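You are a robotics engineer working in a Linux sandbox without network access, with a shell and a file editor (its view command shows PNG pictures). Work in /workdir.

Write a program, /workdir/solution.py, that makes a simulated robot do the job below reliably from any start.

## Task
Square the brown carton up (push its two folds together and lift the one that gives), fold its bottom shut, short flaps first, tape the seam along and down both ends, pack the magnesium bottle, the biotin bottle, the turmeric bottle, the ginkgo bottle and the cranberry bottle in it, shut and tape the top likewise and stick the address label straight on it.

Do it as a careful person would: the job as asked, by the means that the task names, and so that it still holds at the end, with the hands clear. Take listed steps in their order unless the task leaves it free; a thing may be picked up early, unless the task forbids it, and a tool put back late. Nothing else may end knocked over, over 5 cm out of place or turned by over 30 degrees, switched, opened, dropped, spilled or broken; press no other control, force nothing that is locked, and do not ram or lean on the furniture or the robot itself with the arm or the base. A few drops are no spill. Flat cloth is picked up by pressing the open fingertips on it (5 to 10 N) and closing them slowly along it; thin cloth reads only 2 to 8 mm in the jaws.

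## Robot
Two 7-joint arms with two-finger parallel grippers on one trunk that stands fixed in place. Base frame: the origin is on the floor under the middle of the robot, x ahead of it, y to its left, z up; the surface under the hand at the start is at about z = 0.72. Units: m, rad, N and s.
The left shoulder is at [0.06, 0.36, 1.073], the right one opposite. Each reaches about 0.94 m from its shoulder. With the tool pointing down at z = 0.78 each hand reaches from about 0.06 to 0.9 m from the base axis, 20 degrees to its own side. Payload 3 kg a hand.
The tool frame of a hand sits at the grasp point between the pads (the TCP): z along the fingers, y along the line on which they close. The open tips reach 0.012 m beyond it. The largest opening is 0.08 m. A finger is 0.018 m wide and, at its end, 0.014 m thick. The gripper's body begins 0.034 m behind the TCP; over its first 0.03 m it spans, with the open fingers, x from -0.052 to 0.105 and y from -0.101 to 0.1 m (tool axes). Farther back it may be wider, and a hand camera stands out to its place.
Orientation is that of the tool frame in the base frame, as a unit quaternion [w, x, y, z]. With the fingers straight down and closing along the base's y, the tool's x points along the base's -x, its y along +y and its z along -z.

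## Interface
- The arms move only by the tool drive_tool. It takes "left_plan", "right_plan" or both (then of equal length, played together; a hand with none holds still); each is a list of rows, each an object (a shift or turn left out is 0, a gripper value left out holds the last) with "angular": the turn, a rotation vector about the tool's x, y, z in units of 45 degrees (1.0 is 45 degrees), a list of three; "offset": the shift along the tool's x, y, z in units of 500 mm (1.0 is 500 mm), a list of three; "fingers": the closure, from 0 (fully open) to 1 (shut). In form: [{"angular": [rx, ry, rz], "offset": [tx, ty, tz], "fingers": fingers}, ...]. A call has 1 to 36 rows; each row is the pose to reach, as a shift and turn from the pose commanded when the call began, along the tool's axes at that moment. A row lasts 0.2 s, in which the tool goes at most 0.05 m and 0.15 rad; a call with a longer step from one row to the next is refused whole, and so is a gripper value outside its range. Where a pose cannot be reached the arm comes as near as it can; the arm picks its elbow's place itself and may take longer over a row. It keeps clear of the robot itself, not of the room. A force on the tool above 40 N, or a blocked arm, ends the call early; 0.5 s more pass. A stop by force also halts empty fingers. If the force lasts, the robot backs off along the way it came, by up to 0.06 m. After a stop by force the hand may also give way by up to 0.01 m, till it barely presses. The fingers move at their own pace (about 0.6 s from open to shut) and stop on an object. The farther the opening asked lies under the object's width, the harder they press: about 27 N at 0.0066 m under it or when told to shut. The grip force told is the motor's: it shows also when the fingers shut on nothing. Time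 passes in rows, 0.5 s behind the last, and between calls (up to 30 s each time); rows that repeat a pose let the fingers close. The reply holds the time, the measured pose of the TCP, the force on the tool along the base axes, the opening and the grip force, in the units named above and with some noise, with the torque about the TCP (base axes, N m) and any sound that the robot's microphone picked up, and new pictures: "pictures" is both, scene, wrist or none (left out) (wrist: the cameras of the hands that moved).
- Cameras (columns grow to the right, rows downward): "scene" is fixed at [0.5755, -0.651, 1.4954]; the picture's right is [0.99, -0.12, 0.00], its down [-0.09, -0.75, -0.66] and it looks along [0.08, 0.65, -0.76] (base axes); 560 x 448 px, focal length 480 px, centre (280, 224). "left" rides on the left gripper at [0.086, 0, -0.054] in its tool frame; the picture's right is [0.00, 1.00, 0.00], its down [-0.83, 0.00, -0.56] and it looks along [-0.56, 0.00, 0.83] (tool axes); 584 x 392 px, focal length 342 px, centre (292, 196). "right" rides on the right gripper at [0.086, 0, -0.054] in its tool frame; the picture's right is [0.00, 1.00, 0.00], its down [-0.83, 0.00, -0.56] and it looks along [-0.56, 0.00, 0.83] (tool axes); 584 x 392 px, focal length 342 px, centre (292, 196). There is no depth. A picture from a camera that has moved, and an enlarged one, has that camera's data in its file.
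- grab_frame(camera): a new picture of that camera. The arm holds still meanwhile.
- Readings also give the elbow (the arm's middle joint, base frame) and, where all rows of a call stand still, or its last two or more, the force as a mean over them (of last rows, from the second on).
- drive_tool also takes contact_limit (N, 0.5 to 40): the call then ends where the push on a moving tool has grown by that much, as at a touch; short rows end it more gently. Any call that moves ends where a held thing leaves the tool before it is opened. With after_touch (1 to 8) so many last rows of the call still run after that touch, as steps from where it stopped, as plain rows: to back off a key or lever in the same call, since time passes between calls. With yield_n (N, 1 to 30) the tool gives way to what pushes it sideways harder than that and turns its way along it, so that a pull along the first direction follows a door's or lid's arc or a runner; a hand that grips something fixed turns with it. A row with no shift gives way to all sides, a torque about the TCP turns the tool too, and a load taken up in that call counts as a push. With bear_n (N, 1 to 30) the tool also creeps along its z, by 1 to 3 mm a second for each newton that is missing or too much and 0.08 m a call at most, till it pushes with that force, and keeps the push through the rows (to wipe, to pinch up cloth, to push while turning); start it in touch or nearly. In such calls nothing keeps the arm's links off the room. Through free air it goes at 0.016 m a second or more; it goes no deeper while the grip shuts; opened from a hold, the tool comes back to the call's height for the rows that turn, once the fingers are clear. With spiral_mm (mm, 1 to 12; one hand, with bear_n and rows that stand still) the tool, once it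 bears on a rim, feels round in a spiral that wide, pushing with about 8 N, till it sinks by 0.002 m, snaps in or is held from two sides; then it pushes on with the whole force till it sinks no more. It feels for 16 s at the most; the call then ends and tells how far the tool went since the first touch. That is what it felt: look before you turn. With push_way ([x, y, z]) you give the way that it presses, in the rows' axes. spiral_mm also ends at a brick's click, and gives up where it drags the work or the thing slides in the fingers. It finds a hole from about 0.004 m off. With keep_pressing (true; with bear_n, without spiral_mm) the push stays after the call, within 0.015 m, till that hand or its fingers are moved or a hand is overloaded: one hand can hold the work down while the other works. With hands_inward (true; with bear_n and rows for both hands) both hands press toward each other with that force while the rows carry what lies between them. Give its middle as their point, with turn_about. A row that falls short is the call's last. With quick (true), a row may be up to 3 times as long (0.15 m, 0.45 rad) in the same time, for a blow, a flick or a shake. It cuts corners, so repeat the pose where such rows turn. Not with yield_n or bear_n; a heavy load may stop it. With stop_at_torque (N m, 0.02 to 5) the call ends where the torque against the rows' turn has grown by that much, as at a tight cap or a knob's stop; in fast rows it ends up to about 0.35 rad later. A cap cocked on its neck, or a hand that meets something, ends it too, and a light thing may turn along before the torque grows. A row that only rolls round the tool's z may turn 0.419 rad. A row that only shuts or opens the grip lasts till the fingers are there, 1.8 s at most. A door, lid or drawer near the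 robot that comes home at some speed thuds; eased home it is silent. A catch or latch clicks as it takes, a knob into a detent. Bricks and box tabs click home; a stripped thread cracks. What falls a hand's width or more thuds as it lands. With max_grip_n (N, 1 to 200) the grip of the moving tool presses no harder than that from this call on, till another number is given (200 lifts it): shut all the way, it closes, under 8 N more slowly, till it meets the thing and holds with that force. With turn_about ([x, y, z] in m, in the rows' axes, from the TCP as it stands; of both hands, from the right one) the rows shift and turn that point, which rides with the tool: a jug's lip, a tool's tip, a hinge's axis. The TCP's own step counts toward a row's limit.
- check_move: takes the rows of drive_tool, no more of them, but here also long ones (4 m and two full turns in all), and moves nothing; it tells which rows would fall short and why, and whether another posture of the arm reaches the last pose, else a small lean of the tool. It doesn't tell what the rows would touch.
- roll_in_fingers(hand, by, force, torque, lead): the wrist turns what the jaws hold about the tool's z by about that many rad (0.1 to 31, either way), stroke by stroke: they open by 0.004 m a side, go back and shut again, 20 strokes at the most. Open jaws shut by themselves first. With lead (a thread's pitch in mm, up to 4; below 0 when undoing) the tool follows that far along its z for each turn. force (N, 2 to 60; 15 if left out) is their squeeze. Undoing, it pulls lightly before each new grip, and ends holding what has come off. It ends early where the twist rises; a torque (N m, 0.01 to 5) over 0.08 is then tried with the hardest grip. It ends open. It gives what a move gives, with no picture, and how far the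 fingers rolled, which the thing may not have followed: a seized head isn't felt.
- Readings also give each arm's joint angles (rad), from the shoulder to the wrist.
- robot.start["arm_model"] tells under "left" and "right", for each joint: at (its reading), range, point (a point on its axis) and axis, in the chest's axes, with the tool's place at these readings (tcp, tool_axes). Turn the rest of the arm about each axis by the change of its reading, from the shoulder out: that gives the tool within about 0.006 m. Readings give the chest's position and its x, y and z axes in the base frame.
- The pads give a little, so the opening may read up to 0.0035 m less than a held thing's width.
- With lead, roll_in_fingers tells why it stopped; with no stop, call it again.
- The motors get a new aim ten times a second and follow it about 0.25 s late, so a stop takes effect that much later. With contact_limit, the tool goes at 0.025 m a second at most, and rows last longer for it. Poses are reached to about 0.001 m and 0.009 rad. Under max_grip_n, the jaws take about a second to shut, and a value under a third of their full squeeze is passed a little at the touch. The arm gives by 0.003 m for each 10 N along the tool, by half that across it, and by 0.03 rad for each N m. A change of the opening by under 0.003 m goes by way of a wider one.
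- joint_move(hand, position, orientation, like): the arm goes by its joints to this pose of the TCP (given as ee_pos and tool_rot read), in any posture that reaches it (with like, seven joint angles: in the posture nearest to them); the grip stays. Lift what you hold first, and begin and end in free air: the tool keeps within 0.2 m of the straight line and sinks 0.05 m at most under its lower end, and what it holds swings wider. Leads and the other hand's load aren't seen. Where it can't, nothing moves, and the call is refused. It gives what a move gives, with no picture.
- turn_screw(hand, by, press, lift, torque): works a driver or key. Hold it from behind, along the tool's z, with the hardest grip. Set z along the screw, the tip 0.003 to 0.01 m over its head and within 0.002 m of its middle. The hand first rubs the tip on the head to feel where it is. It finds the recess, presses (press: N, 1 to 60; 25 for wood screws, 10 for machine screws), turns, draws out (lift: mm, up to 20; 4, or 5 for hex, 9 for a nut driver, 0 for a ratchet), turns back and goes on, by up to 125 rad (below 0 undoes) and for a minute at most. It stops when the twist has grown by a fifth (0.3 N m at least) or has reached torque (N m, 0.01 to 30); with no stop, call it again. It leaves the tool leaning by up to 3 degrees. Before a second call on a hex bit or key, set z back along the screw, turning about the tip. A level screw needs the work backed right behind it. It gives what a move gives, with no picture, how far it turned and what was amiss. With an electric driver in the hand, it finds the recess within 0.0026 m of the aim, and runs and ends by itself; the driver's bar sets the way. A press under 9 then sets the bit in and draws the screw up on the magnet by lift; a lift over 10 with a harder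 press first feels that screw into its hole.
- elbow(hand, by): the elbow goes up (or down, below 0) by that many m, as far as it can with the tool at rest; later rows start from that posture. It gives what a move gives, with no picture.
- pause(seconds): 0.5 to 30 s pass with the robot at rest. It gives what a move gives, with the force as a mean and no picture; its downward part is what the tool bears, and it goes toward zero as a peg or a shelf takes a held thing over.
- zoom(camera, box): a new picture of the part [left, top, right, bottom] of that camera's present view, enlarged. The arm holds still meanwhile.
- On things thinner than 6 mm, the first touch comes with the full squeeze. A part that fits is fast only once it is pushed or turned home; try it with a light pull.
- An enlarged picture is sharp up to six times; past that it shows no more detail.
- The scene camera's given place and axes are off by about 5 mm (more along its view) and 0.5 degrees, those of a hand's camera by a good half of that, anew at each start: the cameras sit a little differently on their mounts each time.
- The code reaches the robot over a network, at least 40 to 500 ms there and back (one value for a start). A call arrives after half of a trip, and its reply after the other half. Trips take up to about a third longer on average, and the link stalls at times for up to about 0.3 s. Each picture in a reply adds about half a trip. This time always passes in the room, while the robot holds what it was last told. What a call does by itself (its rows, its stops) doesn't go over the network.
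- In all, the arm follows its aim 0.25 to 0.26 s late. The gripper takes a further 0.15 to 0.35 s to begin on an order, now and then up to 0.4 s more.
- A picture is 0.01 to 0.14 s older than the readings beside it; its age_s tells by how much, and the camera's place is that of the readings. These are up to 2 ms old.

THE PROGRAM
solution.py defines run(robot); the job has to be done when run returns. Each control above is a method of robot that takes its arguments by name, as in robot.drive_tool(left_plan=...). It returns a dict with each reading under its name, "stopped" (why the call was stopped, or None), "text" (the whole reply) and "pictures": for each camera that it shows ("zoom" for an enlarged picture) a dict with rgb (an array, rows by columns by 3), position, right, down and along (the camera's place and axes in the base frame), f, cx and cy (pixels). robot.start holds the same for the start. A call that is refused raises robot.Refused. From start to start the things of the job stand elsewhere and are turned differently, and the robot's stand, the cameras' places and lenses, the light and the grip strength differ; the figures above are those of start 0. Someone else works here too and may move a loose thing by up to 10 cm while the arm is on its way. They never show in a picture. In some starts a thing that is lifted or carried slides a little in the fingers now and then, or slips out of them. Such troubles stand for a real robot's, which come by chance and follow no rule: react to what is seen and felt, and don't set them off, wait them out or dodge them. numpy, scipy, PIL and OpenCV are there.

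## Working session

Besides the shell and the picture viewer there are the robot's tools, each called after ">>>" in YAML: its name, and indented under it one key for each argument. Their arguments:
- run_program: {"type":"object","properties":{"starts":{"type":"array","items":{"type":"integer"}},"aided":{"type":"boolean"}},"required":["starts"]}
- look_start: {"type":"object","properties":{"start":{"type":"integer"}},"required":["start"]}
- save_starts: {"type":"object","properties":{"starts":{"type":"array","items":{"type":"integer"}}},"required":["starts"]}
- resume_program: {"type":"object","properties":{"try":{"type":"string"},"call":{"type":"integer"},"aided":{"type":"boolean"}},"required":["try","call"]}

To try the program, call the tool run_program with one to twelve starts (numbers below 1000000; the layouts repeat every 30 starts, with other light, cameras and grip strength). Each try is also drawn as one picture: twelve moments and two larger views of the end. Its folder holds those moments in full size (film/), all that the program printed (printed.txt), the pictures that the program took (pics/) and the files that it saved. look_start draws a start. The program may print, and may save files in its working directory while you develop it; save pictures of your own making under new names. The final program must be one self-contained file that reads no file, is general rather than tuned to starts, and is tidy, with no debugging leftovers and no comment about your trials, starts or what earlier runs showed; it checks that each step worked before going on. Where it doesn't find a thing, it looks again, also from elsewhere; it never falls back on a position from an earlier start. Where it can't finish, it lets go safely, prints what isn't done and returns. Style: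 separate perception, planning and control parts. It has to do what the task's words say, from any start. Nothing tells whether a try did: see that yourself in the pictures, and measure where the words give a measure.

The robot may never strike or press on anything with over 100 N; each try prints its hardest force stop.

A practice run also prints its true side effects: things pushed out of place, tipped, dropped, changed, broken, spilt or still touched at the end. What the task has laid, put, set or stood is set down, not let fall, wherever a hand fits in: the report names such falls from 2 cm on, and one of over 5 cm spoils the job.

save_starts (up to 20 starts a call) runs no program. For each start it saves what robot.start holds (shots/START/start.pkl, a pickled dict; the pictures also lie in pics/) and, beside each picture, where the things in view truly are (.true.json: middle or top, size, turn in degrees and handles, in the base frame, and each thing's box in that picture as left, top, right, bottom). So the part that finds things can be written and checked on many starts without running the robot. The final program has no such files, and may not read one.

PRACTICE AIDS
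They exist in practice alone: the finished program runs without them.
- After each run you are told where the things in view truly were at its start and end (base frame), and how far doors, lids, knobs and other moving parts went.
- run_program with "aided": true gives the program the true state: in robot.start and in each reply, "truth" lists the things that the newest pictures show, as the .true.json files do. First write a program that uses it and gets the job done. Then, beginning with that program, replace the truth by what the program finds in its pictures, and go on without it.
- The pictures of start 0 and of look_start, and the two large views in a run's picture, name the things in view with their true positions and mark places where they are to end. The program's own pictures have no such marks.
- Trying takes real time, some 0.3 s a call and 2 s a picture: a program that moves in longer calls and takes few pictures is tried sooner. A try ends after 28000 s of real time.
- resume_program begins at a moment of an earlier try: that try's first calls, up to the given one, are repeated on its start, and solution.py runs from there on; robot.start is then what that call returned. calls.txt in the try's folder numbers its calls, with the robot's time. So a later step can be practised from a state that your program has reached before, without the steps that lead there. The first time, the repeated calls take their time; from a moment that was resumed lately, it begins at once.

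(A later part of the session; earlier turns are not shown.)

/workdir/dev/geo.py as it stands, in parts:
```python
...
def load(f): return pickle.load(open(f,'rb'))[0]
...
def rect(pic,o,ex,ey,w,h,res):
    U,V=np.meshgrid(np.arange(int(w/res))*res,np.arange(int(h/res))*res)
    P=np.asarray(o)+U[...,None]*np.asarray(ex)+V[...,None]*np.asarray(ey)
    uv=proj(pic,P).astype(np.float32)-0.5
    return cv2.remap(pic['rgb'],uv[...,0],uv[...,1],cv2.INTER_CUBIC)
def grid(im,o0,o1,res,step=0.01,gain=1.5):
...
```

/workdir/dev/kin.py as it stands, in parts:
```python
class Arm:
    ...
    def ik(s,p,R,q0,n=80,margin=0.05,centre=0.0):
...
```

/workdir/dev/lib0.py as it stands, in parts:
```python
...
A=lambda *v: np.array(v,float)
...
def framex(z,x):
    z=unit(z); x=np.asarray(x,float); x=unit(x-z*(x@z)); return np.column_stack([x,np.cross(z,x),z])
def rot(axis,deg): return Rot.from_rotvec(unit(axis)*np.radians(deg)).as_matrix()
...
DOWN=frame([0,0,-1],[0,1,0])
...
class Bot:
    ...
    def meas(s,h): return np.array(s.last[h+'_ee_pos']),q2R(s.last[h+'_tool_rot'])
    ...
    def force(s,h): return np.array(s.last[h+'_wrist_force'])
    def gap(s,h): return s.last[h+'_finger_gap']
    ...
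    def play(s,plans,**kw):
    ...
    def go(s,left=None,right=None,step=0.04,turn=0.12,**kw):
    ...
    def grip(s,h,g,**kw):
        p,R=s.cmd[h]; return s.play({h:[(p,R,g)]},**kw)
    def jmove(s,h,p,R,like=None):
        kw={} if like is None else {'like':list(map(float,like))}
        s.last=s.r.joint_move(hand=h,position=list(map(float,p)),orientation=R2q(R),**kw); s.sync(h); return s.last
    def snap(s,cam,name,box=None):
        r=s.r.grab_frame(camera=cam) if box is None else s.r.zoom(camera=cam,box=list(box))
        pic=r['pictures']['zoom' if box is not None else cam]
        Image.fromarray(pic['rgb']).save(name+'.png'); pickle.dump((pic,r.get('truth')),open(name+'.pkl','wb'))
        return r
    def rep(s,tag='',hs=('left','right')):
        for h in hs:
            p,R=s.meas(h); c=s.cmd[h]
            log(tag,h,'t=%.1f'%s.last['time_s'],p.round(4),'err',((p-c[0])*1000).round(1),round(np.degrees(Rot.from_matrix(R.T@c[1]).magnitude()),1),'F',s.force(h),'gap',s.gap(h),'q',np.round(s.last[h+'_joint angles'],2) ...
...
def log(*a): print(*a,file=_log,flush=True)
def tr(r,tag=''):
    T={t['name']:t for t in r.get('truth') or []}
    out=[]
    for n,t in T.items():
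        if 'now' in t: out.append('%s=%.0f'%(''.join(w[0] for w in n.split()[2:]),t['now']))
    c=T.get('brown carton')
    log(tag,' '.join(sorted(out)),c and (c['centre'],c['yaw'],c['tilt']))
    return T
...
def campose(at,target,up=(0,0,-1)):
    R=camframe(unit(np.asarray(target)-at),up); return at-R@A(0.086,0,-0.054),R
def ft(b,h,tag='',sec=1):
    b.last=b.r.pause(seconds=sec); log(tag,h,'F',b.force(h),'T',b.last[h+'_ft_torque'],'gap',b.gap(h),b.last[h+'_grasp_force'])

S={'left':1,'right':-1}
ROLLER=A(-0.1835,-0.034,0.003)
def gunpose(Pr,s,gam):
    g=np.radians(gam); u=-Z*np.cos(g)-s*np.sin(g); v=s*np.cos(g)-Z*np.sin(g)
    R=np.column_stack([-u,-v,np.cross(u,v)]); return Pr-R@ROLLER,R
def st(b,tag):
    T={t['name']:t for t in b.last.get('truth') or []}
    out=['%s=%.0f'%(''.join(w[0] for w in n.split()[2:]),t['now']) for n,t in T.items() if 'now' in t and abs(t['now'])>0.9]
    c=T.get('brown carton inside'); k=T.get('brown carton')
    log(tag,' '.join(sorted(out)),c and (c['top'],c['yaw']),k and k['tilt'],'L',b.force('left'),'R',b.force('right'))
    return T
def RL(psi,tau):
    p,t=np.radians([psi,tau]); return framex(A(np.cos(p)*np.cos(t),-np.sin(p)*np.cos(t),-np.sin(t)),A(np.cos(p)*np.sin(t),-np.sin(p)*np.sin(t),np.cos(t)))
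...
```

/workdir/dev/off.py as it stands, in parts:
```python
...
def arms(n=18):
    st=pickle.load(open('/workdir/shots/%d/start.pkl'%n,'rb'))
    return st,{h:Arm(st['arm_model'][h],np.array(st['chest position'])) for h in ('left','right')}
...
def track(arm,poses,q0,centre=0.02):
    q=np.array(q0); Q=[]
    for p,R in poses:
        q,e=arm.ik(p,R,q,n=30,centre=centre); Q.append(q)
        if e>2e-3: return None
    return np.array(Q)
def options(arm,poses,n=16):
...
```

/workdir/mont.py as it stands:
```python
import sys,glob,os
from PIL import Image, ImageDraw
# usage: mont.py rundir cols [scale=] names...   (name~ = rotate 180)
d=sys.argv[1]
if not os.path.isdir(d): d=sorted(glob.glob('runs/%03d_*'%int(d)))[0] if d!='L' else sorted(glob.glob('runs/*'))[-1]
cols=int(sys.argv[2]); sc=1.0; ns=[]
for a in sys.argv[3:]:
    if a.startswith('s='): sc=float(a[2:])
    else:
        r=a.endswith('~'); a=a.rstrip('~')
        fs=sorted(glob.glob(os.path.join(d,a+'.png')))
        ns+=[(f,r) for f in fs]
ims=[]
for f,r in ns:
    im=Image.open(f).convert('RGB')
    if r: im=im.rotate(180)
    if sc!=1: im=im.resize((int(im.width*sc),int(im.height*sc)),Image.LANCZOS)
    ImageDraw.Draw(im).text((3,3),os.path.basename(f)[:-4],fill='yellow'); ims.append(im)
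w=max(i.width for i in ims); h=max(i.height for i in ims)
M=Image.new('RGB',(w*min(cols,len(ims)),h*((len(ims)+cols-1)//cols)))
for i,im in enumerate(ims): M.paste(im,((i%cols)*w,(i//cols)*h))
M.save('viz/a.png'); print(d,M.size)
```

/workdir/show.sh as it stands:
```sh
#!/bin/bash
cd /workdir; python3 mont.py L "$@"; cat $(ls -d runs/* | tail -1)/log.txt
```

View /workdir/viz/a.png

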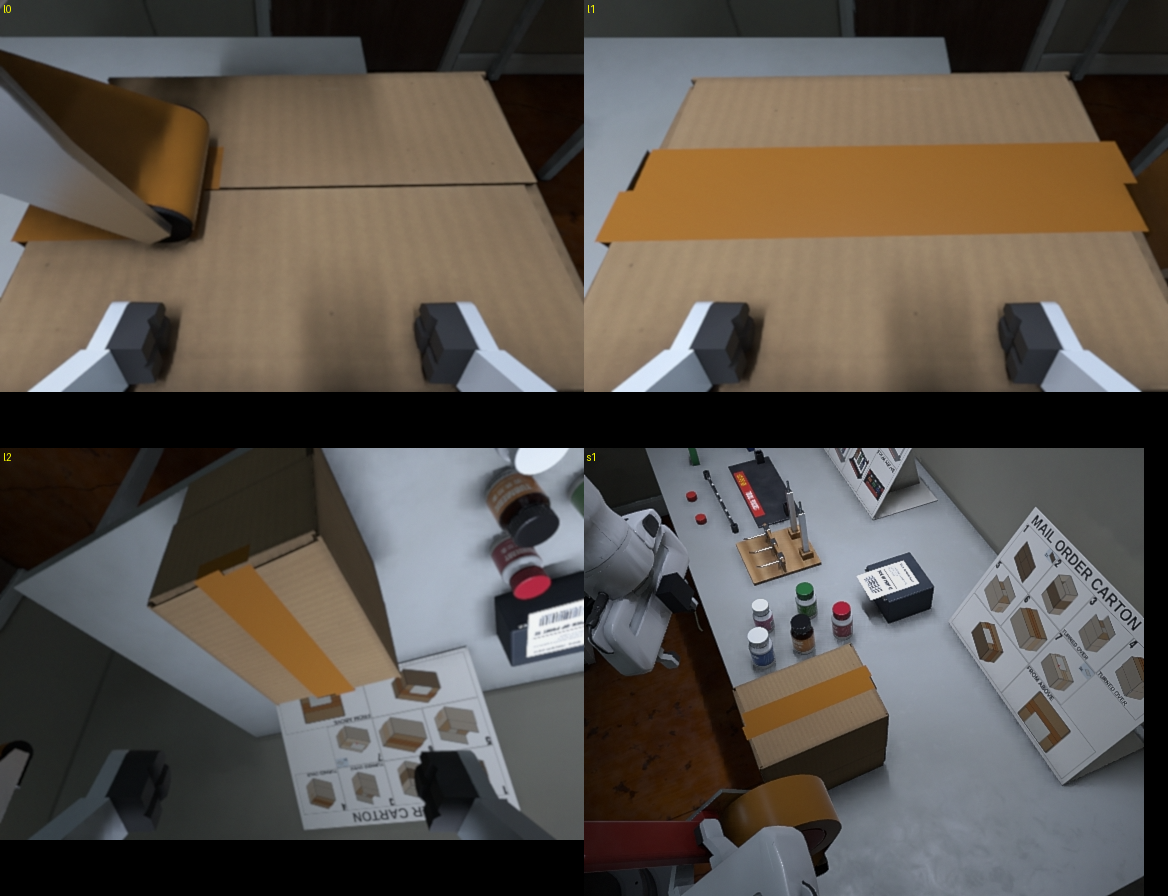

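```bash
cd /workdir; python3 - <<'E'
exec(open('dev/geo.py').read())
p=load('runs/038_start18/l2.pkl')
im=rect(p,[0.543,-0.04,0.93],[0,-1,0],[0,0,-1],0.17,0.16,0.0003)
Image.fromarray(grid(im,0.04,-0.93,0.0003,gain=3)).save('viz/a.png')
E
tail -12 runs/038_start18/calls.txt
```

```text
137 274.1 s grab_frame
138 275.9 s drive_tool
139 277.5 s drive_tool
140 278.9 s drive_tool
141 281.4 s drive_tool
142 283.4 s drive_tool
143 285.8 s drive_tool
144 287.2 s drive_tool
145 289.5 s drive_tool
146 292.5 s joint_move
147 292.8 s grab_frame
148 293.3 s grab_frame
```

View /workdir/viz/a.png

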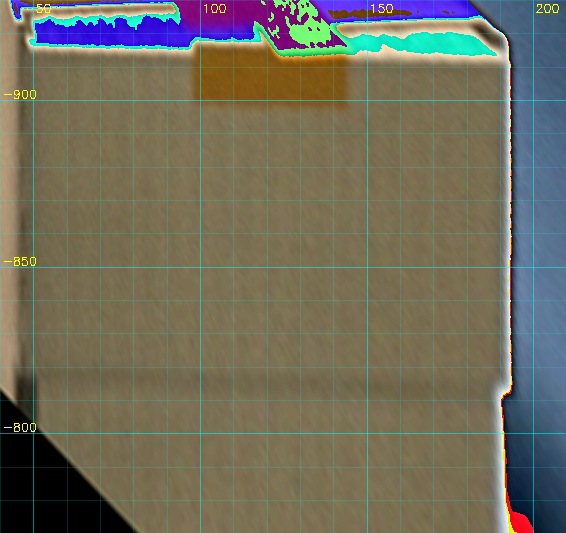

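```bash
cd /workdir; cat > dev/e1.py <<'E'
def main(b):
    y=-0.1225; c=A(0.654,-0.123,0.907)
    def say(tag):
        p,R=b.meas('right'); log(tag,'roller',(p+R@ROLLER).round(4),'F',b.force('right'),'T',b.last['right_ft_torque'],'L',b.force('left'))
    G=lambda x,z,gam=0: gunpose(A(x,y,z),-X,gam)
    xn=0.7605-0.2168
    p,R=b.cmd['left']
    b.play({'left':[(p,R,None)]*5},bear_n=18,push_way=list(R.T@-Z),keep_pressing=True); st(b,'hold')
    for z,d in ((0.895,0.012),(0.885,0.011),(0.875,0.010),(0.865,0.009),(0.855,0.008),(0.845,0.007),(0.835,0.006)):
        g=G(xn-d,z,70); b.play({'right':[g+(None,)]*5}); say('down')
    for gam in (60,50,44,40,36,32):
        b.go(right=G(xn-0.008,0.84,gam),turn=0.05); say('tilt%d'%gam)
        if 'snap' in b.last['text']: break
    b.go(right=G(xn-0.05,0.85,60),step=0.01); say('off')
    b.go(right=G(xn-0.08,1.0,40),step=0.02); say('off')
    b.go(left=(b.cmd['left'][0]+A(0,0.05,0.08),)); st(b,'free')
    b.go(right=(b.cmd['right'][0]+A(0.1,-0.25,0.0),))
    b.jmove('left',*campose(A(0.36,0.0,1.02),c-0.1*X)); b.r.pause(seconds=0.5); b.snap('left','l2')
E
cat dev/lib0.py dev/e1.py > solution.py
```

```text
(no output)
```

>>> resume_program:
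  try: "runs/038_start18"
  call: 134
  aided: true

```text
start 18: the program ran to its end; ended at 307 s after 21 calls; force stops 0; side effects: order gun is still touched; picture: runs/039_start18/film.png
truly, at the start (base frame, m): brown carton middle [0.735, -0.06, 0.722], turned -90.0 degrees; magnesium bottle middle [0.625, 0.125, 0.764], turned -80.0 degrees; brown carton inside top [0.685, -0.06, 0.798], turned -90.0 degrees; biotin bottle middle [0.655, 0.21, 0.758], turned -105.0 degrees; turmeric bottle middle [0.715, 0.125, 0.763], turned -65.0 degrees; ginkgo bottle middle [0.755, 0.21, 0.761], turned -90.0 degrees; cranberry bottle middle [0.805, 0.125, 0.762], turned -98.0 degrees; address label middle [0.93, 0.165, 0.795], turned -90.0 degrees; brown carton back bottom flap middle [0.641, -0.21, 0.731], turned to 0.0 degrees (shut 90.0, open 0.0); brown carton front bottom flap middle [0.641, -0.06, 0.722], turned to 0.0 degrees (shut 90.0, open 0.0); brown carton left bottom flap middle [0.645, -0.03, 0.728], turned to 0.0 degrees (shut 90.0, open 0.0); brown carton back wall middle [0.735, -0.21, 0.731], turned to 178.0 degrees (shut 90.0, open 0.0); brown carton right wall middle [0.735, -0.24, 0.724], turned to 2.0 degrees (shut 90.0, open 0.0); brown carton left wall middle [0.735, -0.03, 0.728], turned to 2.0 degrees (shut 90.0, open 0.0); display hook middle [0.721, 0.363, 0.755], turned -90.0 degrees; stand post middle [0.815, 0.375, 0.809], turned -90.0 degrees
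truly, at the end (base frame, m): brown carton middle [0.655, -0.04, 0.851], turned -176.0 degrees; magnesium bottle middle [0.625, 0.125, 0.764], turned -80.0 degrees; brown carton inside top [0.66, -0.117, 0.901], turned -176.0 degrees; biotin bottle middle [0.655, 0.21, 0.758], turned -105.0 degrees; turmeric bottle middle [0.715, 0.125, 0.763], turned -65.0 degrees; ginkgo bottle middle [0.755, 0.21, 0.761], turned -90.0 degrees; cranberry bottle middle [0.805, 0.125, 0.762], turned -98.0 degrees; address label middle [0.93, 0.165, 0.795], turned -90.0 degrees; red tape gun middle [0.511, -0.37, 1.147], turned 1.0 degrees; brown carton right bottom flap middle [0.589, -0.123, 0.903], turned to 90.0 degrees (shut 90.0, open 0.0); brown carton right wall middle [0.55, -0.124, 0.851], turned to 87.7 degrees (shut 90.0, open 0.0); brown carton front bottom flap middle [0.658, -0.078, 0.907], turned to 90.3 degrees (shut 90.0, open 0.0); brown carton back bottom flap middle [0.657, -0.156, 0.907], turned to 90.1 degrees (shut 90.0, open 0.0); brown carton right top flap middle [0.55, -0.123, 0.762], turned to -0.0 degrees (shut 90.0, open 0.0); brown carton back wall middle [0.659, -0.194, 0.851], turned to 92.3 degrees (shut 90.0, open 0.0); brown carton left bottom flap middle [0.726, -0.111, 0.903], turned to 89.9 degrees (shut 90.0, open 0.0)
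truly, parts that move: brown carton back bottom flap turns from 90 (shut) to 0 (open) degrees: 0 at the start, 0 to 90.3 on the way, 90.1 at the end; brown carton front bottom flap turns from 90 (shut) to 0 (open) degrees: 0 at the start, 0 to 90.3 on the way, 90.3 at the end; brown carton left bottom flap turns from 90 (shut) to 0 (open) degrees: 0 at the start, 0 to 90 on the way, 89.9 at the end; brown carton back wall turns from 90 (shut) to 0 (open) degrees: 178 at the start, 92.3 to 178 on the way, 92.3 at the end; brown carton right wall turns from 90 (shut) to 0 (open) degrees: 2 at the start, 2 to 87.7 on the way, 87.7 at the end; brown carton left wall turns from 90 (shut) to 0 (open) degrees: 2 at the start, 2 to 87.7 on the way, 87.7 at the end; brown carton right bottom flap turns from 90 (shut) to 0 (open) degrees: 89.7 at the start, 89.7 to 90 on the way, 90 at the end; brown carton right top flap turns from 90 (shut) to 0 (open) degrees: -0 at the start, -0 to -0 on the way, -0 at the end
```

```bash
cd /workdir; ./show.sh 1 s=1.5 l2~
```

```text
runs/039_start18 (876, 588)
hold bbf=90 bw=92 fbf=90 lbf=90 lw=88 rbf=90 rw=88 ([0.654, -0.123, 0.901], -179.0) 90 L [-1.1 -0.8 16.3] R [-3.2  0.8 -3.5]
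down roller [ 0.5298 -0.1221  0.893 ] F [-7.2  0.5 -4.7] T [-0.03, 1.02, -0.03] L [ 2.7  0.1 18.9]
TEXT ['heard: rip']
down roller [ 0.5306 -0.1217  0.8827] F [-9.2  0.6 -3.9] T [0.0, 1.09, -0.05] L [ 4.3 -1.3 17.1]
down roller [ 0.5313 -0.1215  0.8728] F [-9.7  0.2 -3.5] T [-0.02, 1.07, -0.05] L [ 4.5 -1.2 18.4]
TEXT ['heard: rip']
down roller [ 0.5326 -0.1227  0.8624] F [-10.3  -0.4  -3.4] T [-0.03, 1.17, -0.08] L [ 4.1 -0.6 17.9]
down roller [ 0.5329 -0.1218  0.852 ] F [-9.3  0.8 -2.6] T [0.0, 1.16, -0.01] L [ 4.7  0.2 18.3]
down roller [ 0.5346 -0.1222  0.8416] F [-8.5 -0.4 -3.9] T [0.03, 1.18, 0.02] L [ 4.  -1.1 17.7]
down roller [ 0.5357 -0.1225  0.8314] F [-9.5  0.5 -2.8] T [0.0, 1.24, 0.06] L [ 5.1 -0.6 17.4]
tilt60 roller [ 0.5367 -0.1231  0.8401] F [-4.9 -0.8 -3.7] T [0.0, 0.96, 0.03] L [ 3.8  0.5 17.7]
tilt50 roller [ 0.5373 -0.123   0.8431] F [-1.9  0.3 -3.7] T [-0.01, 0.59, 0.06] L [ 2.5  0.1 18.9]
tilt44 roller [ 0.5375 -0.1229  0.844 ] F [-2.1  0.2 -3.9] T [-0.06, 0.67, 0.06] L [ 3.5  0.3 18.8]
tilt40 roller [ 0.5329 -0.1209  0.845 ] F [-11.3  -0.9   1.9] T [-0.09, 0.85, 0.0] L [ 4.4  0.6 18.3]
tilt36 roller [ 0.5296 -0.12    0.846 ] F [-15.9  -1.2   5.4] T [-0.18, 1.09, 0.03] L [ 5.8  0.6 17.5]
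tilt32 roller [ 0.5304 -0.1199  0.8479] F [-17.6  -1.4   9.5] T [-0.06, 1.1, 0.15] L [ 5.8  1.1 17.4]
off roller [ 0.5004 -0.1223  0.8548] F [-0.2  0.5 -3.5] T [-0.03, 0.32, 0.07] L [ 3.3 -0.2 18.7]
TEXT ['heard: snap']
off roller [ 0.4652 -0.1215  1.0069] F [-0.4 -0.9 -4.6] T [-0.04, 0.27, -0.02] L [ 3.9  0.1 17.9]
free bbf=90 bw=92 fbf=90 lbf=90 lw=88 rbf=90 rw=88 ([0.66, -0.117, 0.901], -176.0) 90 L [ 0.4  0.7 -1.2] R [ 0.9 -0.7 -4.2]
```

View /workdir/viz/a.png

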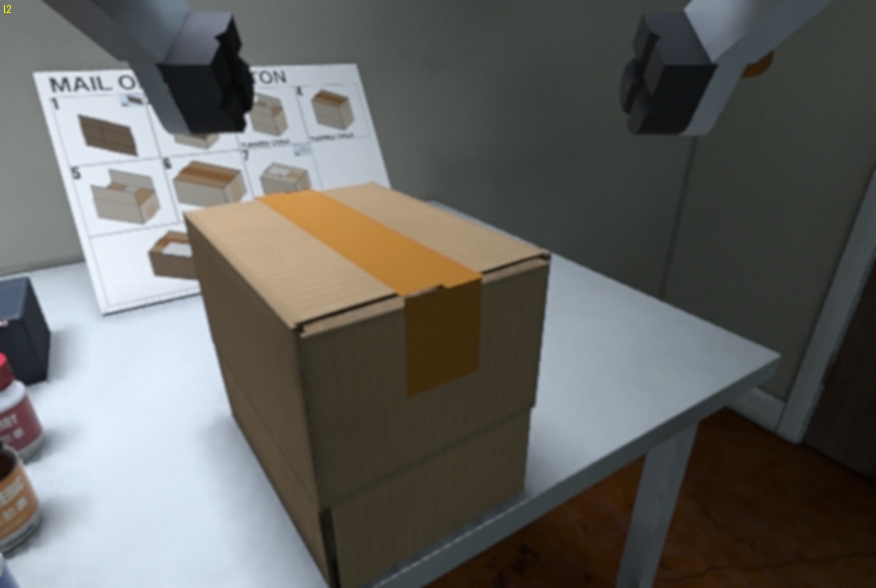

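```bash
cd /workdir; cat > dev/e1.py <<'E'
def main(b):
    y=-0.1225
    def say(tag):
        p,R=b.meas('right'); log(tag,'roller',(p+R@ROLLER).round(4),'F',b.force('right'),'T',b.last['right_ft_torque'],b.gap('right'))
    G=lambda x,z,gam=0: gunpose(A(x,y,z),-X,gam)
    for x in (0.776,0.773,0.772,0.7715,0.771,0.7705,0.77,0.7695,0.769,0.7685):
        b.go(right=G(x,0.868),step=0.002); b.last=b.r.pause(seconds=0.6); say('x%.4f'%x)
        if 'rip' in b.last['text']: log('rip')
    b.go(right=G(0.80,0.868),step=0.004); b.go(right=G(0.80,1.0))
    b.go(right=G(0.74,1.0))
    for z in (0.94,0.927,0.925,0.924,0.9235,0.923,0.9225,0.922,0.9215,0.921):
        b.go(right=G(0.74,z),step=0.002); b.last=b.r.pause(seconds=0.6); say('z%.4f'%z)
        if 'rip' in b.last['text']: log('rip')
E
cat dev/lib0.py dev/e1.py > solution.py
```

```text
(no output)
```

>>> resume_program:
  try: "runs/037_start18"
  call: 110
  aided: true

```text
start 18: the program ran to its end; ended at 289 s after 43 calls; force stops 0; side effects: order carton back bottom is still touched; order carton front bottom is still touched; order gun is still touched; picture: runs/040_start18/film.png
truly, at the start (base frame, m): brown carton middle [0.735, -0.06, 0.722], turned -90.0 degrees; magnesium bottle middle [0.625, 0.125, 0.764], turned -80.0 degrees; brown carton inside top [0.685, -0.06, 0.798], turned -90.0 degrees; biotin bottle middle [0.655, 0.21, 0.758], turned -105.0 degrees; turmeric bottle middle [0.715, 0.125, 0.763], turned -65.0 degrees; ginkgo bottle middle [0.755, 0.21, 0.761], turned -90.0 degrees; cranberry bottle middle [0.805, 0.125, 0.762], turned -98.0 degrees; address label middle [0.93, 0.165, 0.795], turned -90.0 degrees; brown carton back bottom flap middle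 [0.641, -0.21, 0.731], turned to 0.0 degrees (shut 90.0, open 0.0); brown carton front bottom flap middle [0.641, -0.06, 0.722], turned to 0.0 degrees (shut 90.0, open 0.0); brown carton left bottom flap middle [0.645, -0.03, 0.728], turned to 0.0 degrees (shut 90.0, open 0.0); brown carton back wall middle [0.735, -0.21, 0.731], turned to 178.0 degrees (shut 90.0, open 0.0); brown carton right wall middle [0.735, -0.24, 0.724], turned to 2.0 degrees (shut 90.0, open 0.0); brown carton left wall middle [0.735, -0.03, 0.728], turned to 2.0 degrees (shut 90.0, open 0.0); display hook middle [0.721, 0.363, 0.755], turned -90.0 degrees; stand post middle [0.815, 0.375, 0.809], turned -90.0 degrees
truly, at the end (base frame, m): magnesium bottle middle [0.625, 0.125, 0.764], turned -80.0 degrees; brown carton inside top [0.655, -0.123, 0.901], turned -179.0 degrees; biotin bottle middle [0.655, 0.21, 0.758], turned -105.0 degrees; turmeric bottle middle [0.715, 0.125, 0.763], turned -65.0 degrees; ginkgo bottle middle [0.755, 0.21, 0.761], turned -90.0 degrees; cranberry bottle middle [0.805, 0.125, 0.762], turned -98.0 degrees; address label middle [0.93, 0.165, 0.795], turned -90.0 degrees; brown carton right bottom flap middle [0.583, -0.126, 0.903], turned to 90.0 degrees (shut 90.0, open 0.0); brown carton back bottom flap middle [0.649, -0.162, 0.907], turned to 90.3 degrees (shut 90.0, open 0.0); brown carton front bottom flap middle [0.654, -0.084, 0.907], turned to 90.3 degrees (shut 90.0, open 0.0); red tape gun middle [0.792, -0.12, 1.062], turned 84.0 degrees; brown carton left bottom flap middle [0.72, -0.12, 0.903], turned to 90.0 degrees (shut 90.0, open 0.0); brown carton right wall middle [0.545, -0.125, 0.851], turned to 87.5 degrees (shut 90.0, open 0.0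); brown carton back wall middle [0.65, -0.2, 0.851], turned to 92.5 degrees (shut 90.0, open 0.0); brown carton left wall middle [0.758, -0.121, 0.851], turned to 87.5 degrees (shut 90.0, open 0.0); brown carton right top flap middle [0.545, -0.125, 0.761], turned to -0.0 degrees (shut 90.0, open 0.0)
truly, parts that move: brown carton back bottom flap turns from 90 (shut) to 0 (open) degrees: 0 at the start, 0 to 90.3 on the way, 90.3 at the end; brown carton front bottom flap turns from 90 (shut) to 0 (open) degrees: 0 at the start, 0 to 90.3 on the way, 90.3 at the end; brown carton left bottom flap turns from 90 (shut) to 0 (open) degrees: 0 at the start, 0 to 90 on the way, 90 at the end; brown carton back wall turns from 90 (shut) to 0 (open) degrees: 178 at the start, 92.4 to 178 on the way, 92.5 at the end; brown carton right wall turns from 90 (shut) to 0 (open) degrees: 2 at the start, 2 to 87.6 on the way, 87.5 at the end; brown carton left wall turns from 90 (shut) to 0 (open) degrees: 2 at the start, 2 to 87.6 on the way, 87.5 at the end; brown carton right bottom flap turns from 90 (shut) to 0 (open) degrees: 88.7 at the start, 88.7 to 90 on the way, 90 at the end; brown carton right top flap turns from 90 (shut) to 0 (open) degrees: -0 at the start, -0 to -0 on the way, -0 at the end
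```

```bash
cd /workdir; cat $(ls -d runs/* | tail -1)/log.txt
```

```text
x0.7760 roller [ 0.7768 -0.1219  0.8687] F [ 0.2 -0.1 -4.7] T [0.0, 0.08, -0.02] 0.0219
x0.7730 roller [ 0.7742 -0.1221  0.8683] F [-0.1  0.1 -4.6] T [-0.02, 0.11, -0.03] 0.0219
x0.7720 roller [ 0.774  -0.1221  0.8686] F [ 0.2 -0.5 -4. ] T [-0.03, 0.06, 0.01] 0.0219
x0.7715 roller [ 0.7727 -0.1226  0.8684] F [ 0.8 -0.2 -4.3] T [-0.02, 0.09, -0.04] 0.0219
x0.7710 roller [ 0.7724 -0.1225  0.8684] F [-0.3  0.4 -4.9] T [-0.03, 0.07, 0.01] 0.0219
x0.7705 roller [ 0.7713 -0.1221  0.8688] F [ 0.1  1.  -2.7] T [-0.02, 0.1, 0.02] 0.0219
x0.7700 roller [ 0.7713 -0.1221  0.8688] F [ 0.8  0.3 -4.2] T [-0.04, 0.08, -0.01] 0.0219
x0.7695 roller [ 0.7712 -0.1215  0.8682] F [ 1.2  0.4 -3.9] T [-0.05, -0.05, -0.01] 0.0219
x0.7690 roller [ 0.7712 -0.1215  0.8682] F [ 0.9  0.2 -4. ] T [0.0, -0.05, -0.01] 0.0219
x0.7685 roller [ 0.7712 -0.1226  0.8685] F [ 1.8 -0.3 -4.2] T [-0.07, -0.28, -0.03] 0.0219
z0.9400 roller [ 0.7417 -0.1213  0.9404] F [-1.2  0.3 -4.6] T [-0.01, 0.09, 0.0] 0.0219
z0.9270 roller [ 0.7427 -0.1208  0.9276] F [-0.4  0.2 -3.7] T [0.0, 0.08, 0.0] 0.0219
z0.9250 roller [ 0.7412 -0.1214  0.9252] F [ 0.2 -0.5 -4.1] T [-0.03, 0.08, 0.02] 0.0219
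z0.9240 roller [ 0.7414 -0.1213  0.9249] F [ 0.7  1.2 -2.4] T [-0.01, 0.07, -0.01] 0.0219
z0.9235 roller [ 0.7412 -0.1209  0.9248] F [ 0.7  0.6 -1.4] T [-0.04, 0.09, 0.0] 0.0219
TEXT ['heard: rip']
z0.9230 roller [ 0.7407 -0.1213  0.9247] F [ 0.8 -0.6  3.3] T [-0.03, 0.2, 0.01] 0.0219
z0.9225 roller [ 0.741  -0.1214  0.9247] F [ 0.  -0.4  3. ] T [-0.03, 0.21, 0.02] 0.0219
z0.9220 roller [ 0.7407 -0.1213  0.9247] F [ 0.6 -0.5  2.4] T [-0.01, 0.21, 0.01] 0.0219
z0.9215 roller [ 0.741  -0.1214  0.9243] F [0.1 0.  3.8] T [-0.02, 0.34, 0.02] 0.0219
z0.9210 roller [ 0.7411 -0.1208  0.9243] F [0.5 0.8 3.4] T [-0.1, 0.29, 0.0] 0.0219
```

```bash
cd /workdir; tail -3 runs/039_start18/calls.txt; cat > /tmp/t.py <<'E'
exec(open('/workdir/dev/off.py').read())
st_,ar=arms(18)
def RH(h,tau): return framex(A(0,-S[h]*np.cos(np.radians(tau)),-np.sin(np.radians(tau))),Z)
for h,q in (('left',[0.08,0.46,0.17,1.82,1.38,1.12,0.94]),('right',[-0.65,0.51,0.53,1.82,0.99,1.34,0.93])):
    ps=[(A(0.59+0.12*k,-0.12-0.07*k+S[h]*0.09,0.88+0.05*np.sin(np.pi*k)),rot(Y,-25+90*k)@RH(h,12)) for k in np.linspace(0,1,10)]
    Q=track(ar[h],ps,q); print(h,None if Q is None else Q[::3])
ps=[(A(0.59+0.09*k,-0.11,0.87+0.08*np.sin(np.pi*k)),RL(0,90*k)) for k in np.linspace(0,1,10)]+[(A(0.68-0.08*k,-0.11,0.89),RL(-90*k,90)) for k in np.linspace(0,1,10)]
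options(ar['left'],ps)
ps=[(p,R@rot(Z,180)) for p,R in ps]
options(ar['left'],ps)
E
python3 /tmp/t.py
```

```text
153 305.1 s joint_move
154 306.4 s pause
155 306.7 s grab_frame
left None
right [[-0.667  0.638  0.632  2.165  1.273  1.1    0.069]
 [-0.613  0.623  0.556  1.989  1.121  1.249  0.777]
 [-0.521  0.763  0.44   1.724  1.022  1.433  1.385]
 [-0.406  1.026  0.297  1.359  1.023  1.646  1.935]]
  ok [ 0.86  0.77  0.08  1.86 -2.18  1.31 -0.45] -> [ 0.51  0.73  0.26  1.49 -0.21  0.95 -0.74] margin 0.67 j2 elbow [0.24 0.14 1.24]
  ok [ 0.38  0.89  0.61  1.9  -2.45  1.55 -0.63] -> [ 0.31  0.79  0.52  1.47 -0.44  0.99 -0.62] margin 0.45 j5 elbow [0.31 0.21 1.22]
  ok [-1.34 -1.25  2.07  1.81 -1.53  0.56 -0.24] -> [-1.65 -1.16  1.96  1.42  1.09  1.28 -1.35] margin 0.14 j3 elbow [0.06 0.04 1.14]
  ok [ 1.44  0.89 -0.58  1.82 -1.88  0.97 -0.3 ] -> [ 0.71  0.71  0.01  1.49 -0.01  0.94 -0.85] margin 0.72 j2 elbow [0.14 0.08 1.22]
  ok [ 1.94  1.59 -1.32  1.84 -1.11  0.25 -0.36] -> [ 0.79  0.72 -0.1   1.49  0.08  0.94 -0.9 ] margin 0.20 j2 elbow [0.02 0.04 1.05]
  fail [ 0.88  0.77  0.06  1.86 -2.17  1.3  -3.58]
  fail [-1.37 -1.2   2.12  1.81 -1.58  0.61 -3.38]
  fail [ 1.58  0.98 -0.75  1.81 -1.79  0.84 -3.41]
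```

```bash
cd /workdir; cat >> dev/lib0.py <<'E'
def RH(h,tau): return framex(A(0,-S[h]*np.cos(np.radians(tau)),-np.sin(np.radians(tau))),Z)
E
cat > /tmp/t.py <<'E'
exec(open('/workdir/dev/off.py').read())
st_,ar=arms(18)
for h in ('left',):
    ps=[(A(0.59+0.12*k,-0.12-0.07*k+S[h]*0.09,0.88+0.05*np.sin(np.pi*k)),rot(Y,-25+90*k)@RH(h,12)) for k in np.linspace(0,1,20)]
    options(ar[h],ps)
    q=np.array([0.08,0.46,0.17,1.82,1.38,1.12,0.94])
    for p,R in ps[::2]:
        q,e=ar[h].ik(p,R,q,centre=0.02); print(q,e)
E
python3 /tmp/t.py
```

```text
  fail [0.04 0.66 0.41 1.99 1.78 0.97 0.01]
  fail [-1.86 -0.94  2.19  2.06  2.36  1.66  0.32]
  fail [-0.42  0.93  0.96  1.98  1.5   0.6  -0.02]
[0.107 0.644 0.336 1.991 1.809 1.007 0.018] 2.5457948455377313e-06
[0.087 0.647 0.368 1.939 1.732 0.982 0.259] 2.0083387870440733e-06
[0.072 0.659 0.394 1.881 1.654 0.972 0.499] 1.4665557832454872e-06
[0.063 0.684 0.411 1.816 1.58  0.975 0.733] 1.300079052665e-06
[0.062 0.722 0.421 1.744 1.512 0.99  0.956] 1.8940430082625874e-06
[0.069 0.773 0.421 1.662 1.455 1.015 1.168] 2.9635193512246934e-06
[0.084 0.837 0.413 1.571 1.41  1.05  1.37 ] 4.294450047371194e-06
[0.107 0.912 0.395 1.468 1.379 1.091 1.562] 5.895860194226026e-06
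[0.136 0.999 0.372 1.351 1.361 1.139 1.751] 7.950035493447826e-06
[0.17  1.099 0.344 1.216 1.355 1.191 1.94 ] 1.0959330747321596e-05
```

```bash
cd /workdir; cat > dev/e1.py <<'E'
def main(b):
    Rg=rot(Z,10)@DOWN; g=A(0.779,-0.428,0.749)+rot(Z,10)@A(-0.045,-0.017,0.003)
    b.go(right=[(A(0.5,-0.4,1.1),gunpose(Z,-X,90)[1]),(A(0.6,-0.43,1.0),DOWN),(g+0.08*Z,Rg),(g+0.012*Z,)]); b.rep('',['right'])
    b.go(right=(g-0.004*Z,),step=0.004,contact_limit=3); ft(b,'right','down')
    b.grip('right',0.05); b.go(right=[(g+0.1*Z,),(A(0.6,-0.4,1.05),)])
    T=tr(b.snap('scene','s0')); log(T.get('red tape gun'))
    c=A(0,0,0); c[:2]=T['brown carton inside']['top'][:2]; yaw=T['brown carton inside']['yaw']+180; C=rot(Z,yaw)
    G0=c+C@A(-0.06,0,0.88)
    def hand(h,G,C,d):
        R=C@rot(Y,-40)@RH(h,12); return (G+C@Y*S[h]*(0.0785+d)-R@A(0.009,0,0.012),R,0.04)
    b.jmove('left',A(0.55,0.12,1.05),hand('left',G0,C,0)[1],like=[0.04,0.66,0.41,1.99,1.78,0.97,0.0])
    b.jmove('right',A(0.55,-0.36,1.05),hand('right',G0,C,0)[1],like=[-0.667,0.638,0.632,2.165,1.273,1.1,0.069])
    b.go(**{h:[hand(h,G0+0.05*Z,C,0.03),hand(h,G0,C,0.02)] for h in S})
    for d in (0.004,0.0,-0.002,-0.004,-0.005):
        b.go(**{h:hand(h,G0,C,d) for h in S},step=0.004); st(b,'sq%.3f'%d)
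    G1=A(0.72,-0.18,0.72+0.1085+0.06)
    def way(k):
        t=np.radians(90*k); low=0.16*np.cos(t)+0.1685*np.sin(t)
        G=G0+(G1-G0)*k; G[2]=0.72+low+0.01
        return G,rot(Z,yaw*(1-k))@rot(Y,90*k)
    for ks in ([0],np.linspace(0,0.5,7)[1:],np.linspace(0.5,1,7)[1:]):
        b.go(**{h:[hand(h,*way(k),-0.005) for k in ks] for h in S},step=0.02); T=st(b,'roll'); log(T.get('brown carton'))
    b.snap('scene','s1')
    b.go(**{h:hand(h,G1-0.001*Z,rot(Y,90),-0.005) for h in S},step=0.004); st(b,'set')
    b.go(**{h:[hand(h,G1,rot(Y,90),0.004),hand(h,G1,rot(Y,90),0.02),hand(h,G1+0.15*Z,rot(Y,90),0.03)] for h in S},step=0.02); st(b,'off')
    b.go(right=(A(0.6,-0.38,1.08),),left=(A(0.55,0.05,1.1),))
    b.jmove('left',A(0.5,-0.1,1.0),RL(0,0),like=[0.86,0.77,0.08,1.86,-2.18,1.31,-0.45])
    T=tr(b.snap('scene','s2')); b.snap('left','l2')
    for t in T.values():
        if 'carton' in t['name']: log(t['name'],t.get('centre'),t.get('now'))
E
cat dev/lib0.py dev/e1.py > solution.py
```

```text
(no output)
```

>>> resume_program:
  try: "runs/039_start18"
  call: 155
  aided: true

```text
start 18: the program ran to its end; ended at 357 s after 24 calls; force stops 0; side effects: none; picture: runs/041_start18/film.png
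truly, at the start (base frame, m): brown carton middle [0.735, -0.06, 0.722], turned -90.0 degrees; magnesium bottle middle [0.625, 0.125, 0.764], turned -80.0 degrees; brown carton inside top [0.685, -0.06, 0.798], turned -90.0 degrees; biotin bottle middle [0.655, 0.21, 0.758], turned -105.0 degrees; turmeric bottle middle [0.715, 0.125, 0.763], turned -65.0 degrees; ginkgo bottle middle [0.755, 0.21, 0.761], turned -90.0 degrees; cranberry bottle middle [0.805, 0.125, 0.762], turned -98.0 degrees; address label middle [0.93, 0.165, 0.795], turned -90.0 degrees; brown carton back bottom flap middle [0.641, -0.21, 0.731], turned to 0.0 degrees (shut 90.0, open 0.0); brown carton front bottom flap middle [0.641, -0.06, 0.722], turned to 0.0 degrees (shut 90.0, open 0.0); brown carton left bottom flap middle [0.645, -0.03, 0.728], turned to 0.0 degrees (shut 90.0, open 0.0); brown carton back wall middle [0.735, -0.21, 0.731], turned to 178.0 degrees (shut 90.0, open 0.0); brown carton right wall middle [0.735, -0.24, 0.724], turned to 2.0 degrees (shut 90.0, open 0.0); brown carton left wall middle [0.735, -0.03, 0.728], turned to 2.0 degrees (shut 90.0, open 0.0); display hook middle [0.721, 0.363, 0.755], turned -90.0 degrees; stand post middle [0.815, 0.375, 0.809], turned -90.0 degrees
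truly, at the end (base frame, m): brown carton middle [0.694, -0.108, 0.829], turned -90.0 degrees; magnesium bottle middle [0.625, 0.125, 0.764], turned -80.0 degrees; biotin bottle middle [0.655, 0.21, 0.758], turned -105.0 degrees; turmeric bottle middle [0.715, 0.125, 0.763], turned -65.0 degrees; ginkgo bottle middle [0.755, 0.21, 0.761], turned -90.0 degrees; cranberry bottle middle [0.805, 0.125, 0.762], turned -98.0 degrees; address label middle [0.93, 0.165, 0.795], turned -90.0 degrees; brown carton right top flap middle [0.604, -0.189, 0.935], turned to -0.0 degrees (shut 90.0, open 0.0); brown carton front top flap middle [0.6, -0.108, 0.829], turned to 0.6 degrees (shut 90.0, open 0.0); brown carton right wall middle [0.693, -0.189, 0.935], turned to 87.7 degrees (shut 90.0, open 0.0); brown carton back top flap middle [0.6, -0.261, 0.828], turned to 0.5 degrees (shut 90.0, open 0.0); brown carton back wall middle [0.693, -0.262, 0.828], turned to 92.3 degrees (shut 90.0, open 0.0); brown carton front bottom flap middle [0.749, -0.146, 0.827], turned to 90.2 degrees (shut 90.0, open 0.0); brown carton left top flap middle [0.604, -0.181, 0.722], turned to 0.0 degrees (shut 90.0, open 0.0); brown carton back bottom flap middle [0.749, -0.224, 0.83], turned to 90.0 degrees (shut 90.0, open 0.0); brown carton left wall middle [0.693, -0.181, 0.722], turned to 87.7 degrees (shut 90.0, open 0.0)
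truly, parts that move: brown carton back bottom flap turns from 90 (shut) to 0 (open) degrees: 0 at the start, 0 to 90.3 on the way, 90 at the end; brown carton front bottom flap turns from 90 (shut) to 0 (open) degrees: 0 at the start, 0 to 90.3 on the way, 90.2 at the end; brown carton left bottom flap turns from 90 (shut) to 0 (open) degrees: 0 at the start, 0 to 90 on the way, 89.9 at the end; brown carton back wall turns from 90 (shut) to 0 (open) degrees: 178 at the start, 92.3 to 178 on the way, 92.3 at the end; brown carton right wall turns from 90 (shut) to 0 (open) degrees: 2 at the start, 2 to 87.7 on the way, 87.7 at the end; brown carton left wall turns from 90 (shut) to 0 (open) degrees: 2 at the start, 2 to 87.7 on the way, 87.7 at the end; brown carton right bottom flap turns from 90 (shut) to 0 (open) degrees: 90 at the start, 89.9 to 90 on the way, 89.9 at the end; brown carton right top flap turns from 90 (shut) to 0 (open) degrees: -0 at the start, -0 to -0 on the way, -0 at the end
```

```bash
cd /workdir; ./show.sh 2 s0 s1 s2 l2; tail -3 $(ls -d runs/* | tail -1)/calls.txt
```

```text
runs/041_start18 (1168, 896)
 right t=313.8 [ 0.7368 -0.4544  0.7626] err [-0.8 -1.8 -1.4] 0.5 F [-0.5 -0.8 -4.3] gap 0.0219 q [-0.04  0.86 -0.11  1.62  0.12  0.68 -0.38]
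TEXT ["stopped in row 4 (right hand): the force on the tool changed by as much as was asked; the commanded pose now lies on the row's lin"]
down right F [-0.5  0.6 -3.2] T [-0.16, 0.05, -0.02] gap 0.0219 44.9
 bbf=90 bw=92 fbf=90 ftf=2 lbf=90 rbf=90 rtf=-0 rw=88 ([0.655, -0.04, 0.851], -176.0, 90)
None
sq0.004 bbf=90 bw=92 fbf=90 ftf=2 lbf=90 rbf=90 rw=88 ([0.66, -0.117, 0.901], -176.0) 90 L [-0.8  0.3  0.1] R [0.4 0.5 0.3]
sq0.000 bbf=90 bw=92 fbf=90 ftf=1 lbf=90 rbf=90 rw=88 ([0.66, -0.117, 0.901], -176.0) 90 L [0.2 0.8 0. ] R [1.1 0.  1.4]
sq-0.002 bbf=90 bw=92 fbf=90 ftf=1 lbf=90 rbf=90 rw=88 ([0.661, -0.118, 0.901], -176.0) 90 L [-0.8  4.6 -0.4] R [ 0.9 -4.4  0.8]
sq-0.004 bbf=90 bw=92 fbf=90 lbf=90 rbf=90 rw=88 ([0.661, -0.118, 0.901], -176.0) 90 L [-1.9  7.2  0.8] R [ 0.2 -6.8  1.1]
sq-0.005 bbf=90 bw=92 fbf=90 lbf=90 rbf=90 rw=88 ([0.661, -0.118, 0.901], -177.0) 90 L [-2.4  8.8  2.3] R [  1.7 -10.4   0.8]
roll bbf=90 bw=92 fbf=90 lbf=90 rbf=90 rw=88 ([0.662, -0.118, 0.91], -177.0) 90 L [-0.9 10.1 -0.8] R [ 0.3 -9.6  0.9]
{'name': 'brown carton', 'centre': [0.657, -0.041, 0.86], 'size': [0.21, 0.111, 0.004], 'yaw': -177.0, 'tilt': 90, 'foot_top_z': [0.804, 0.916]}
roll bbf=90 bw=92 fbf=90 lbf=90 rbf=90 rw=88 ([0.719, -0.149, 0.934], -178.0) 90 L [ 0.4  8.1 -0.2] R [ 0.4 -8.5 -1.5]
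{'name': 'brown carton', 'centre': [0.681, -0.074, 0.899], 'size': [0.21, 0.111, 0.004], 'yaw': -178.0, 'tilt': 90, 'foot_top_z': [0.785, 1.013]}
roll bbf=90 bw=92 fbf=90 lbf=90 lw=88 rbf=90 rw=88 None 90 L [ 0.8  6.9 -0.2] R [-0.5 -8.4  0.8]
{'name': 'brown carton', 'centre': [0.694, -0.104, 0.839], 'size': [0.21, 0.111, 0.004], 'yaw': 46.0, 'tilt': 90, 'foot_top_z': [0.734, 0.944]}
set bbf=90 bw=92 fbf=90 lw=88 rbf=90 rw=88 None 90 L [0.4 8.4 1.9] R [ -1.6 -10.5   3.4]
off bbf=90 bw=92 fbf=90 lw=88 rbf=90 rw=88 None 92 L [-0.9 -0.1  0.5] R [ 0.6 -0.2  1.4]
 bbf=90 btf=0 bw=92 fbf=90 ftf=1 ltf=0 rbf=90 rtf=-0 rw=88 ([0.694, -0.108, 0.829], -90.0, 92)
brown carton [0.694, -0.108, 0.829] None
brown carton right top flap [0.604, -0.189, 0.935] -0.0
brown carton front top flap [0.6, -0.108, 0.829] 0.6
brown carton right wall [0.693, -0.189, 0.935] 87.7
brown carton back top flap [0.6, -0.261, 0.828] 0.5
brown carton right bottom flap [0.745, -0.189, 0.897] 89.9
brown carton back wall [0.693, -0.262, 0.828] 92.3
brown carton front bottom flap [0.749, -0.146, 0.827] 90.2
brown carton left top flap [0.604, -0.181, 0.722] 0.0
brown carton back bottom flap [0.749, -0.224, 0.83] 90.0
177 356.4 s joint_move
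178 356.6 s grab_frame
179 357.1 s grab_frame
```

View /workdir/viz/a.png

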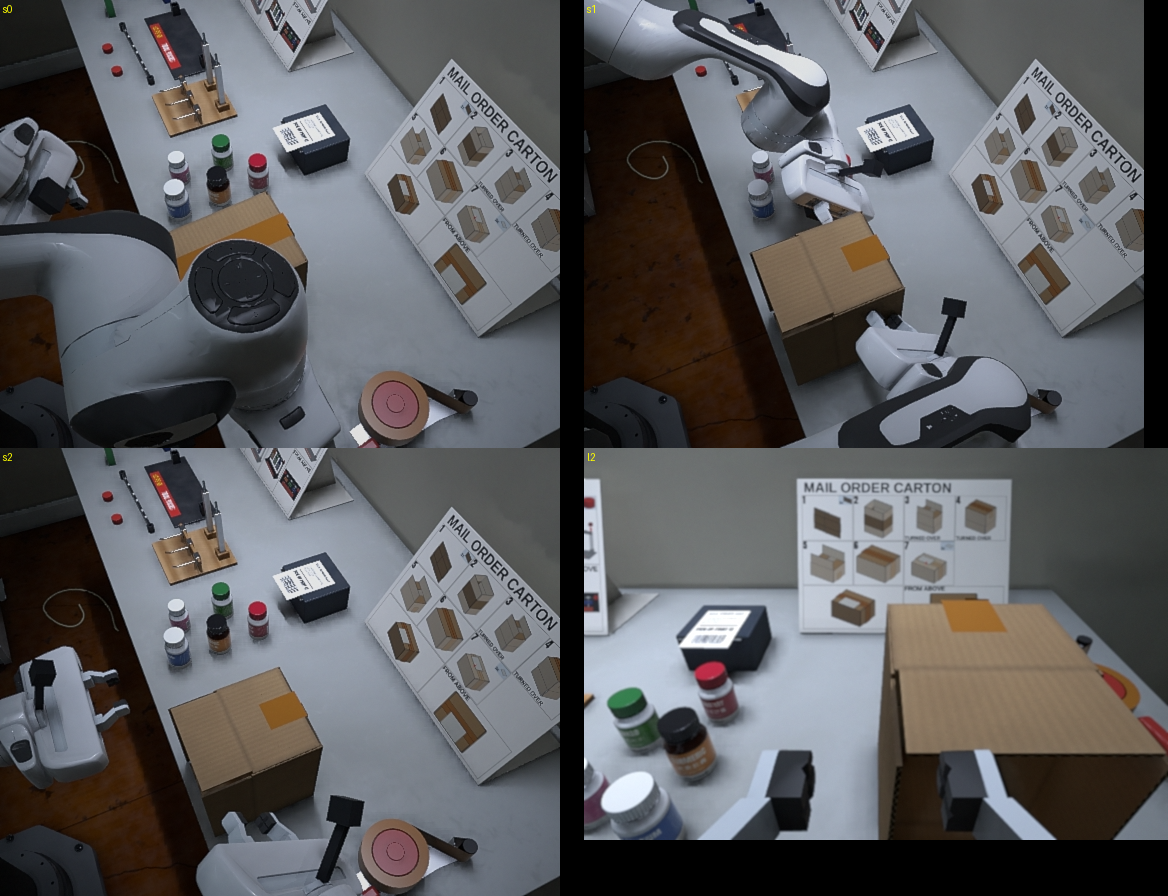

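```bash
cd /workdir; cat > dev/e1.py <<'E'
def main(b):
    P=A(0.5745,-0.108,0.8285)
    b.go(left=[(P-0.05*X,RL(0,0),0.04),(P,)],step=0.02); b.grip('left',0.0); ft(b,'left','pinch')
    def way(k):
        t=np.radians(90*k); return A(P[0]+(0.68-P[0])*k,P[1]+0.04*k,0.72+0.176*np.sin(t)+0.1085*np.cos(t)),RL(0,90*k)
    for ks in (np.linspace(0,0.5,7)[1:],np.linspace(0.5,1,7)[1:]):
        b.go(left=[way(k) for k in ks],step=0.02); T=st(b,'up'); log(T.get('brown carton'))
    b.snap('scene','s0')
    p0=way(1)[0]; c=p0-0.0768*Y; c2=A(0.65,-0.12,c[2])
    b.go(left=[(c+(c2-c)*k+rot(Z,90*k)@(p0-c)+0.003*Z*(k<1),RL(-90*k,90)) for k in np.linspace(0,1,8)]); T=st(b,'turned'); b.rep('',['left'])
    b.snap('scene','s1')
    p,R=b.cmd['left']; H=A(p[0],p[1],0.8345)
    b.go(left=(p,R,0.02))
    for a in (10,20,30,45,60,75):
        b.go(left=(H+rot(Y,-a)@(p-H),rot(Y,-a)@R,0.0),step=0.01); T=st(b,'out%d'%a); log(b.last['left_ft_torque'])
        if b.last['stopped']: break
    b.grip('left',0.06); st(b,'rel'); b.snap('scene','s2')
E
cat dev/lib0.py dev/e1.py > solution.py
```

```text
(no output)
```

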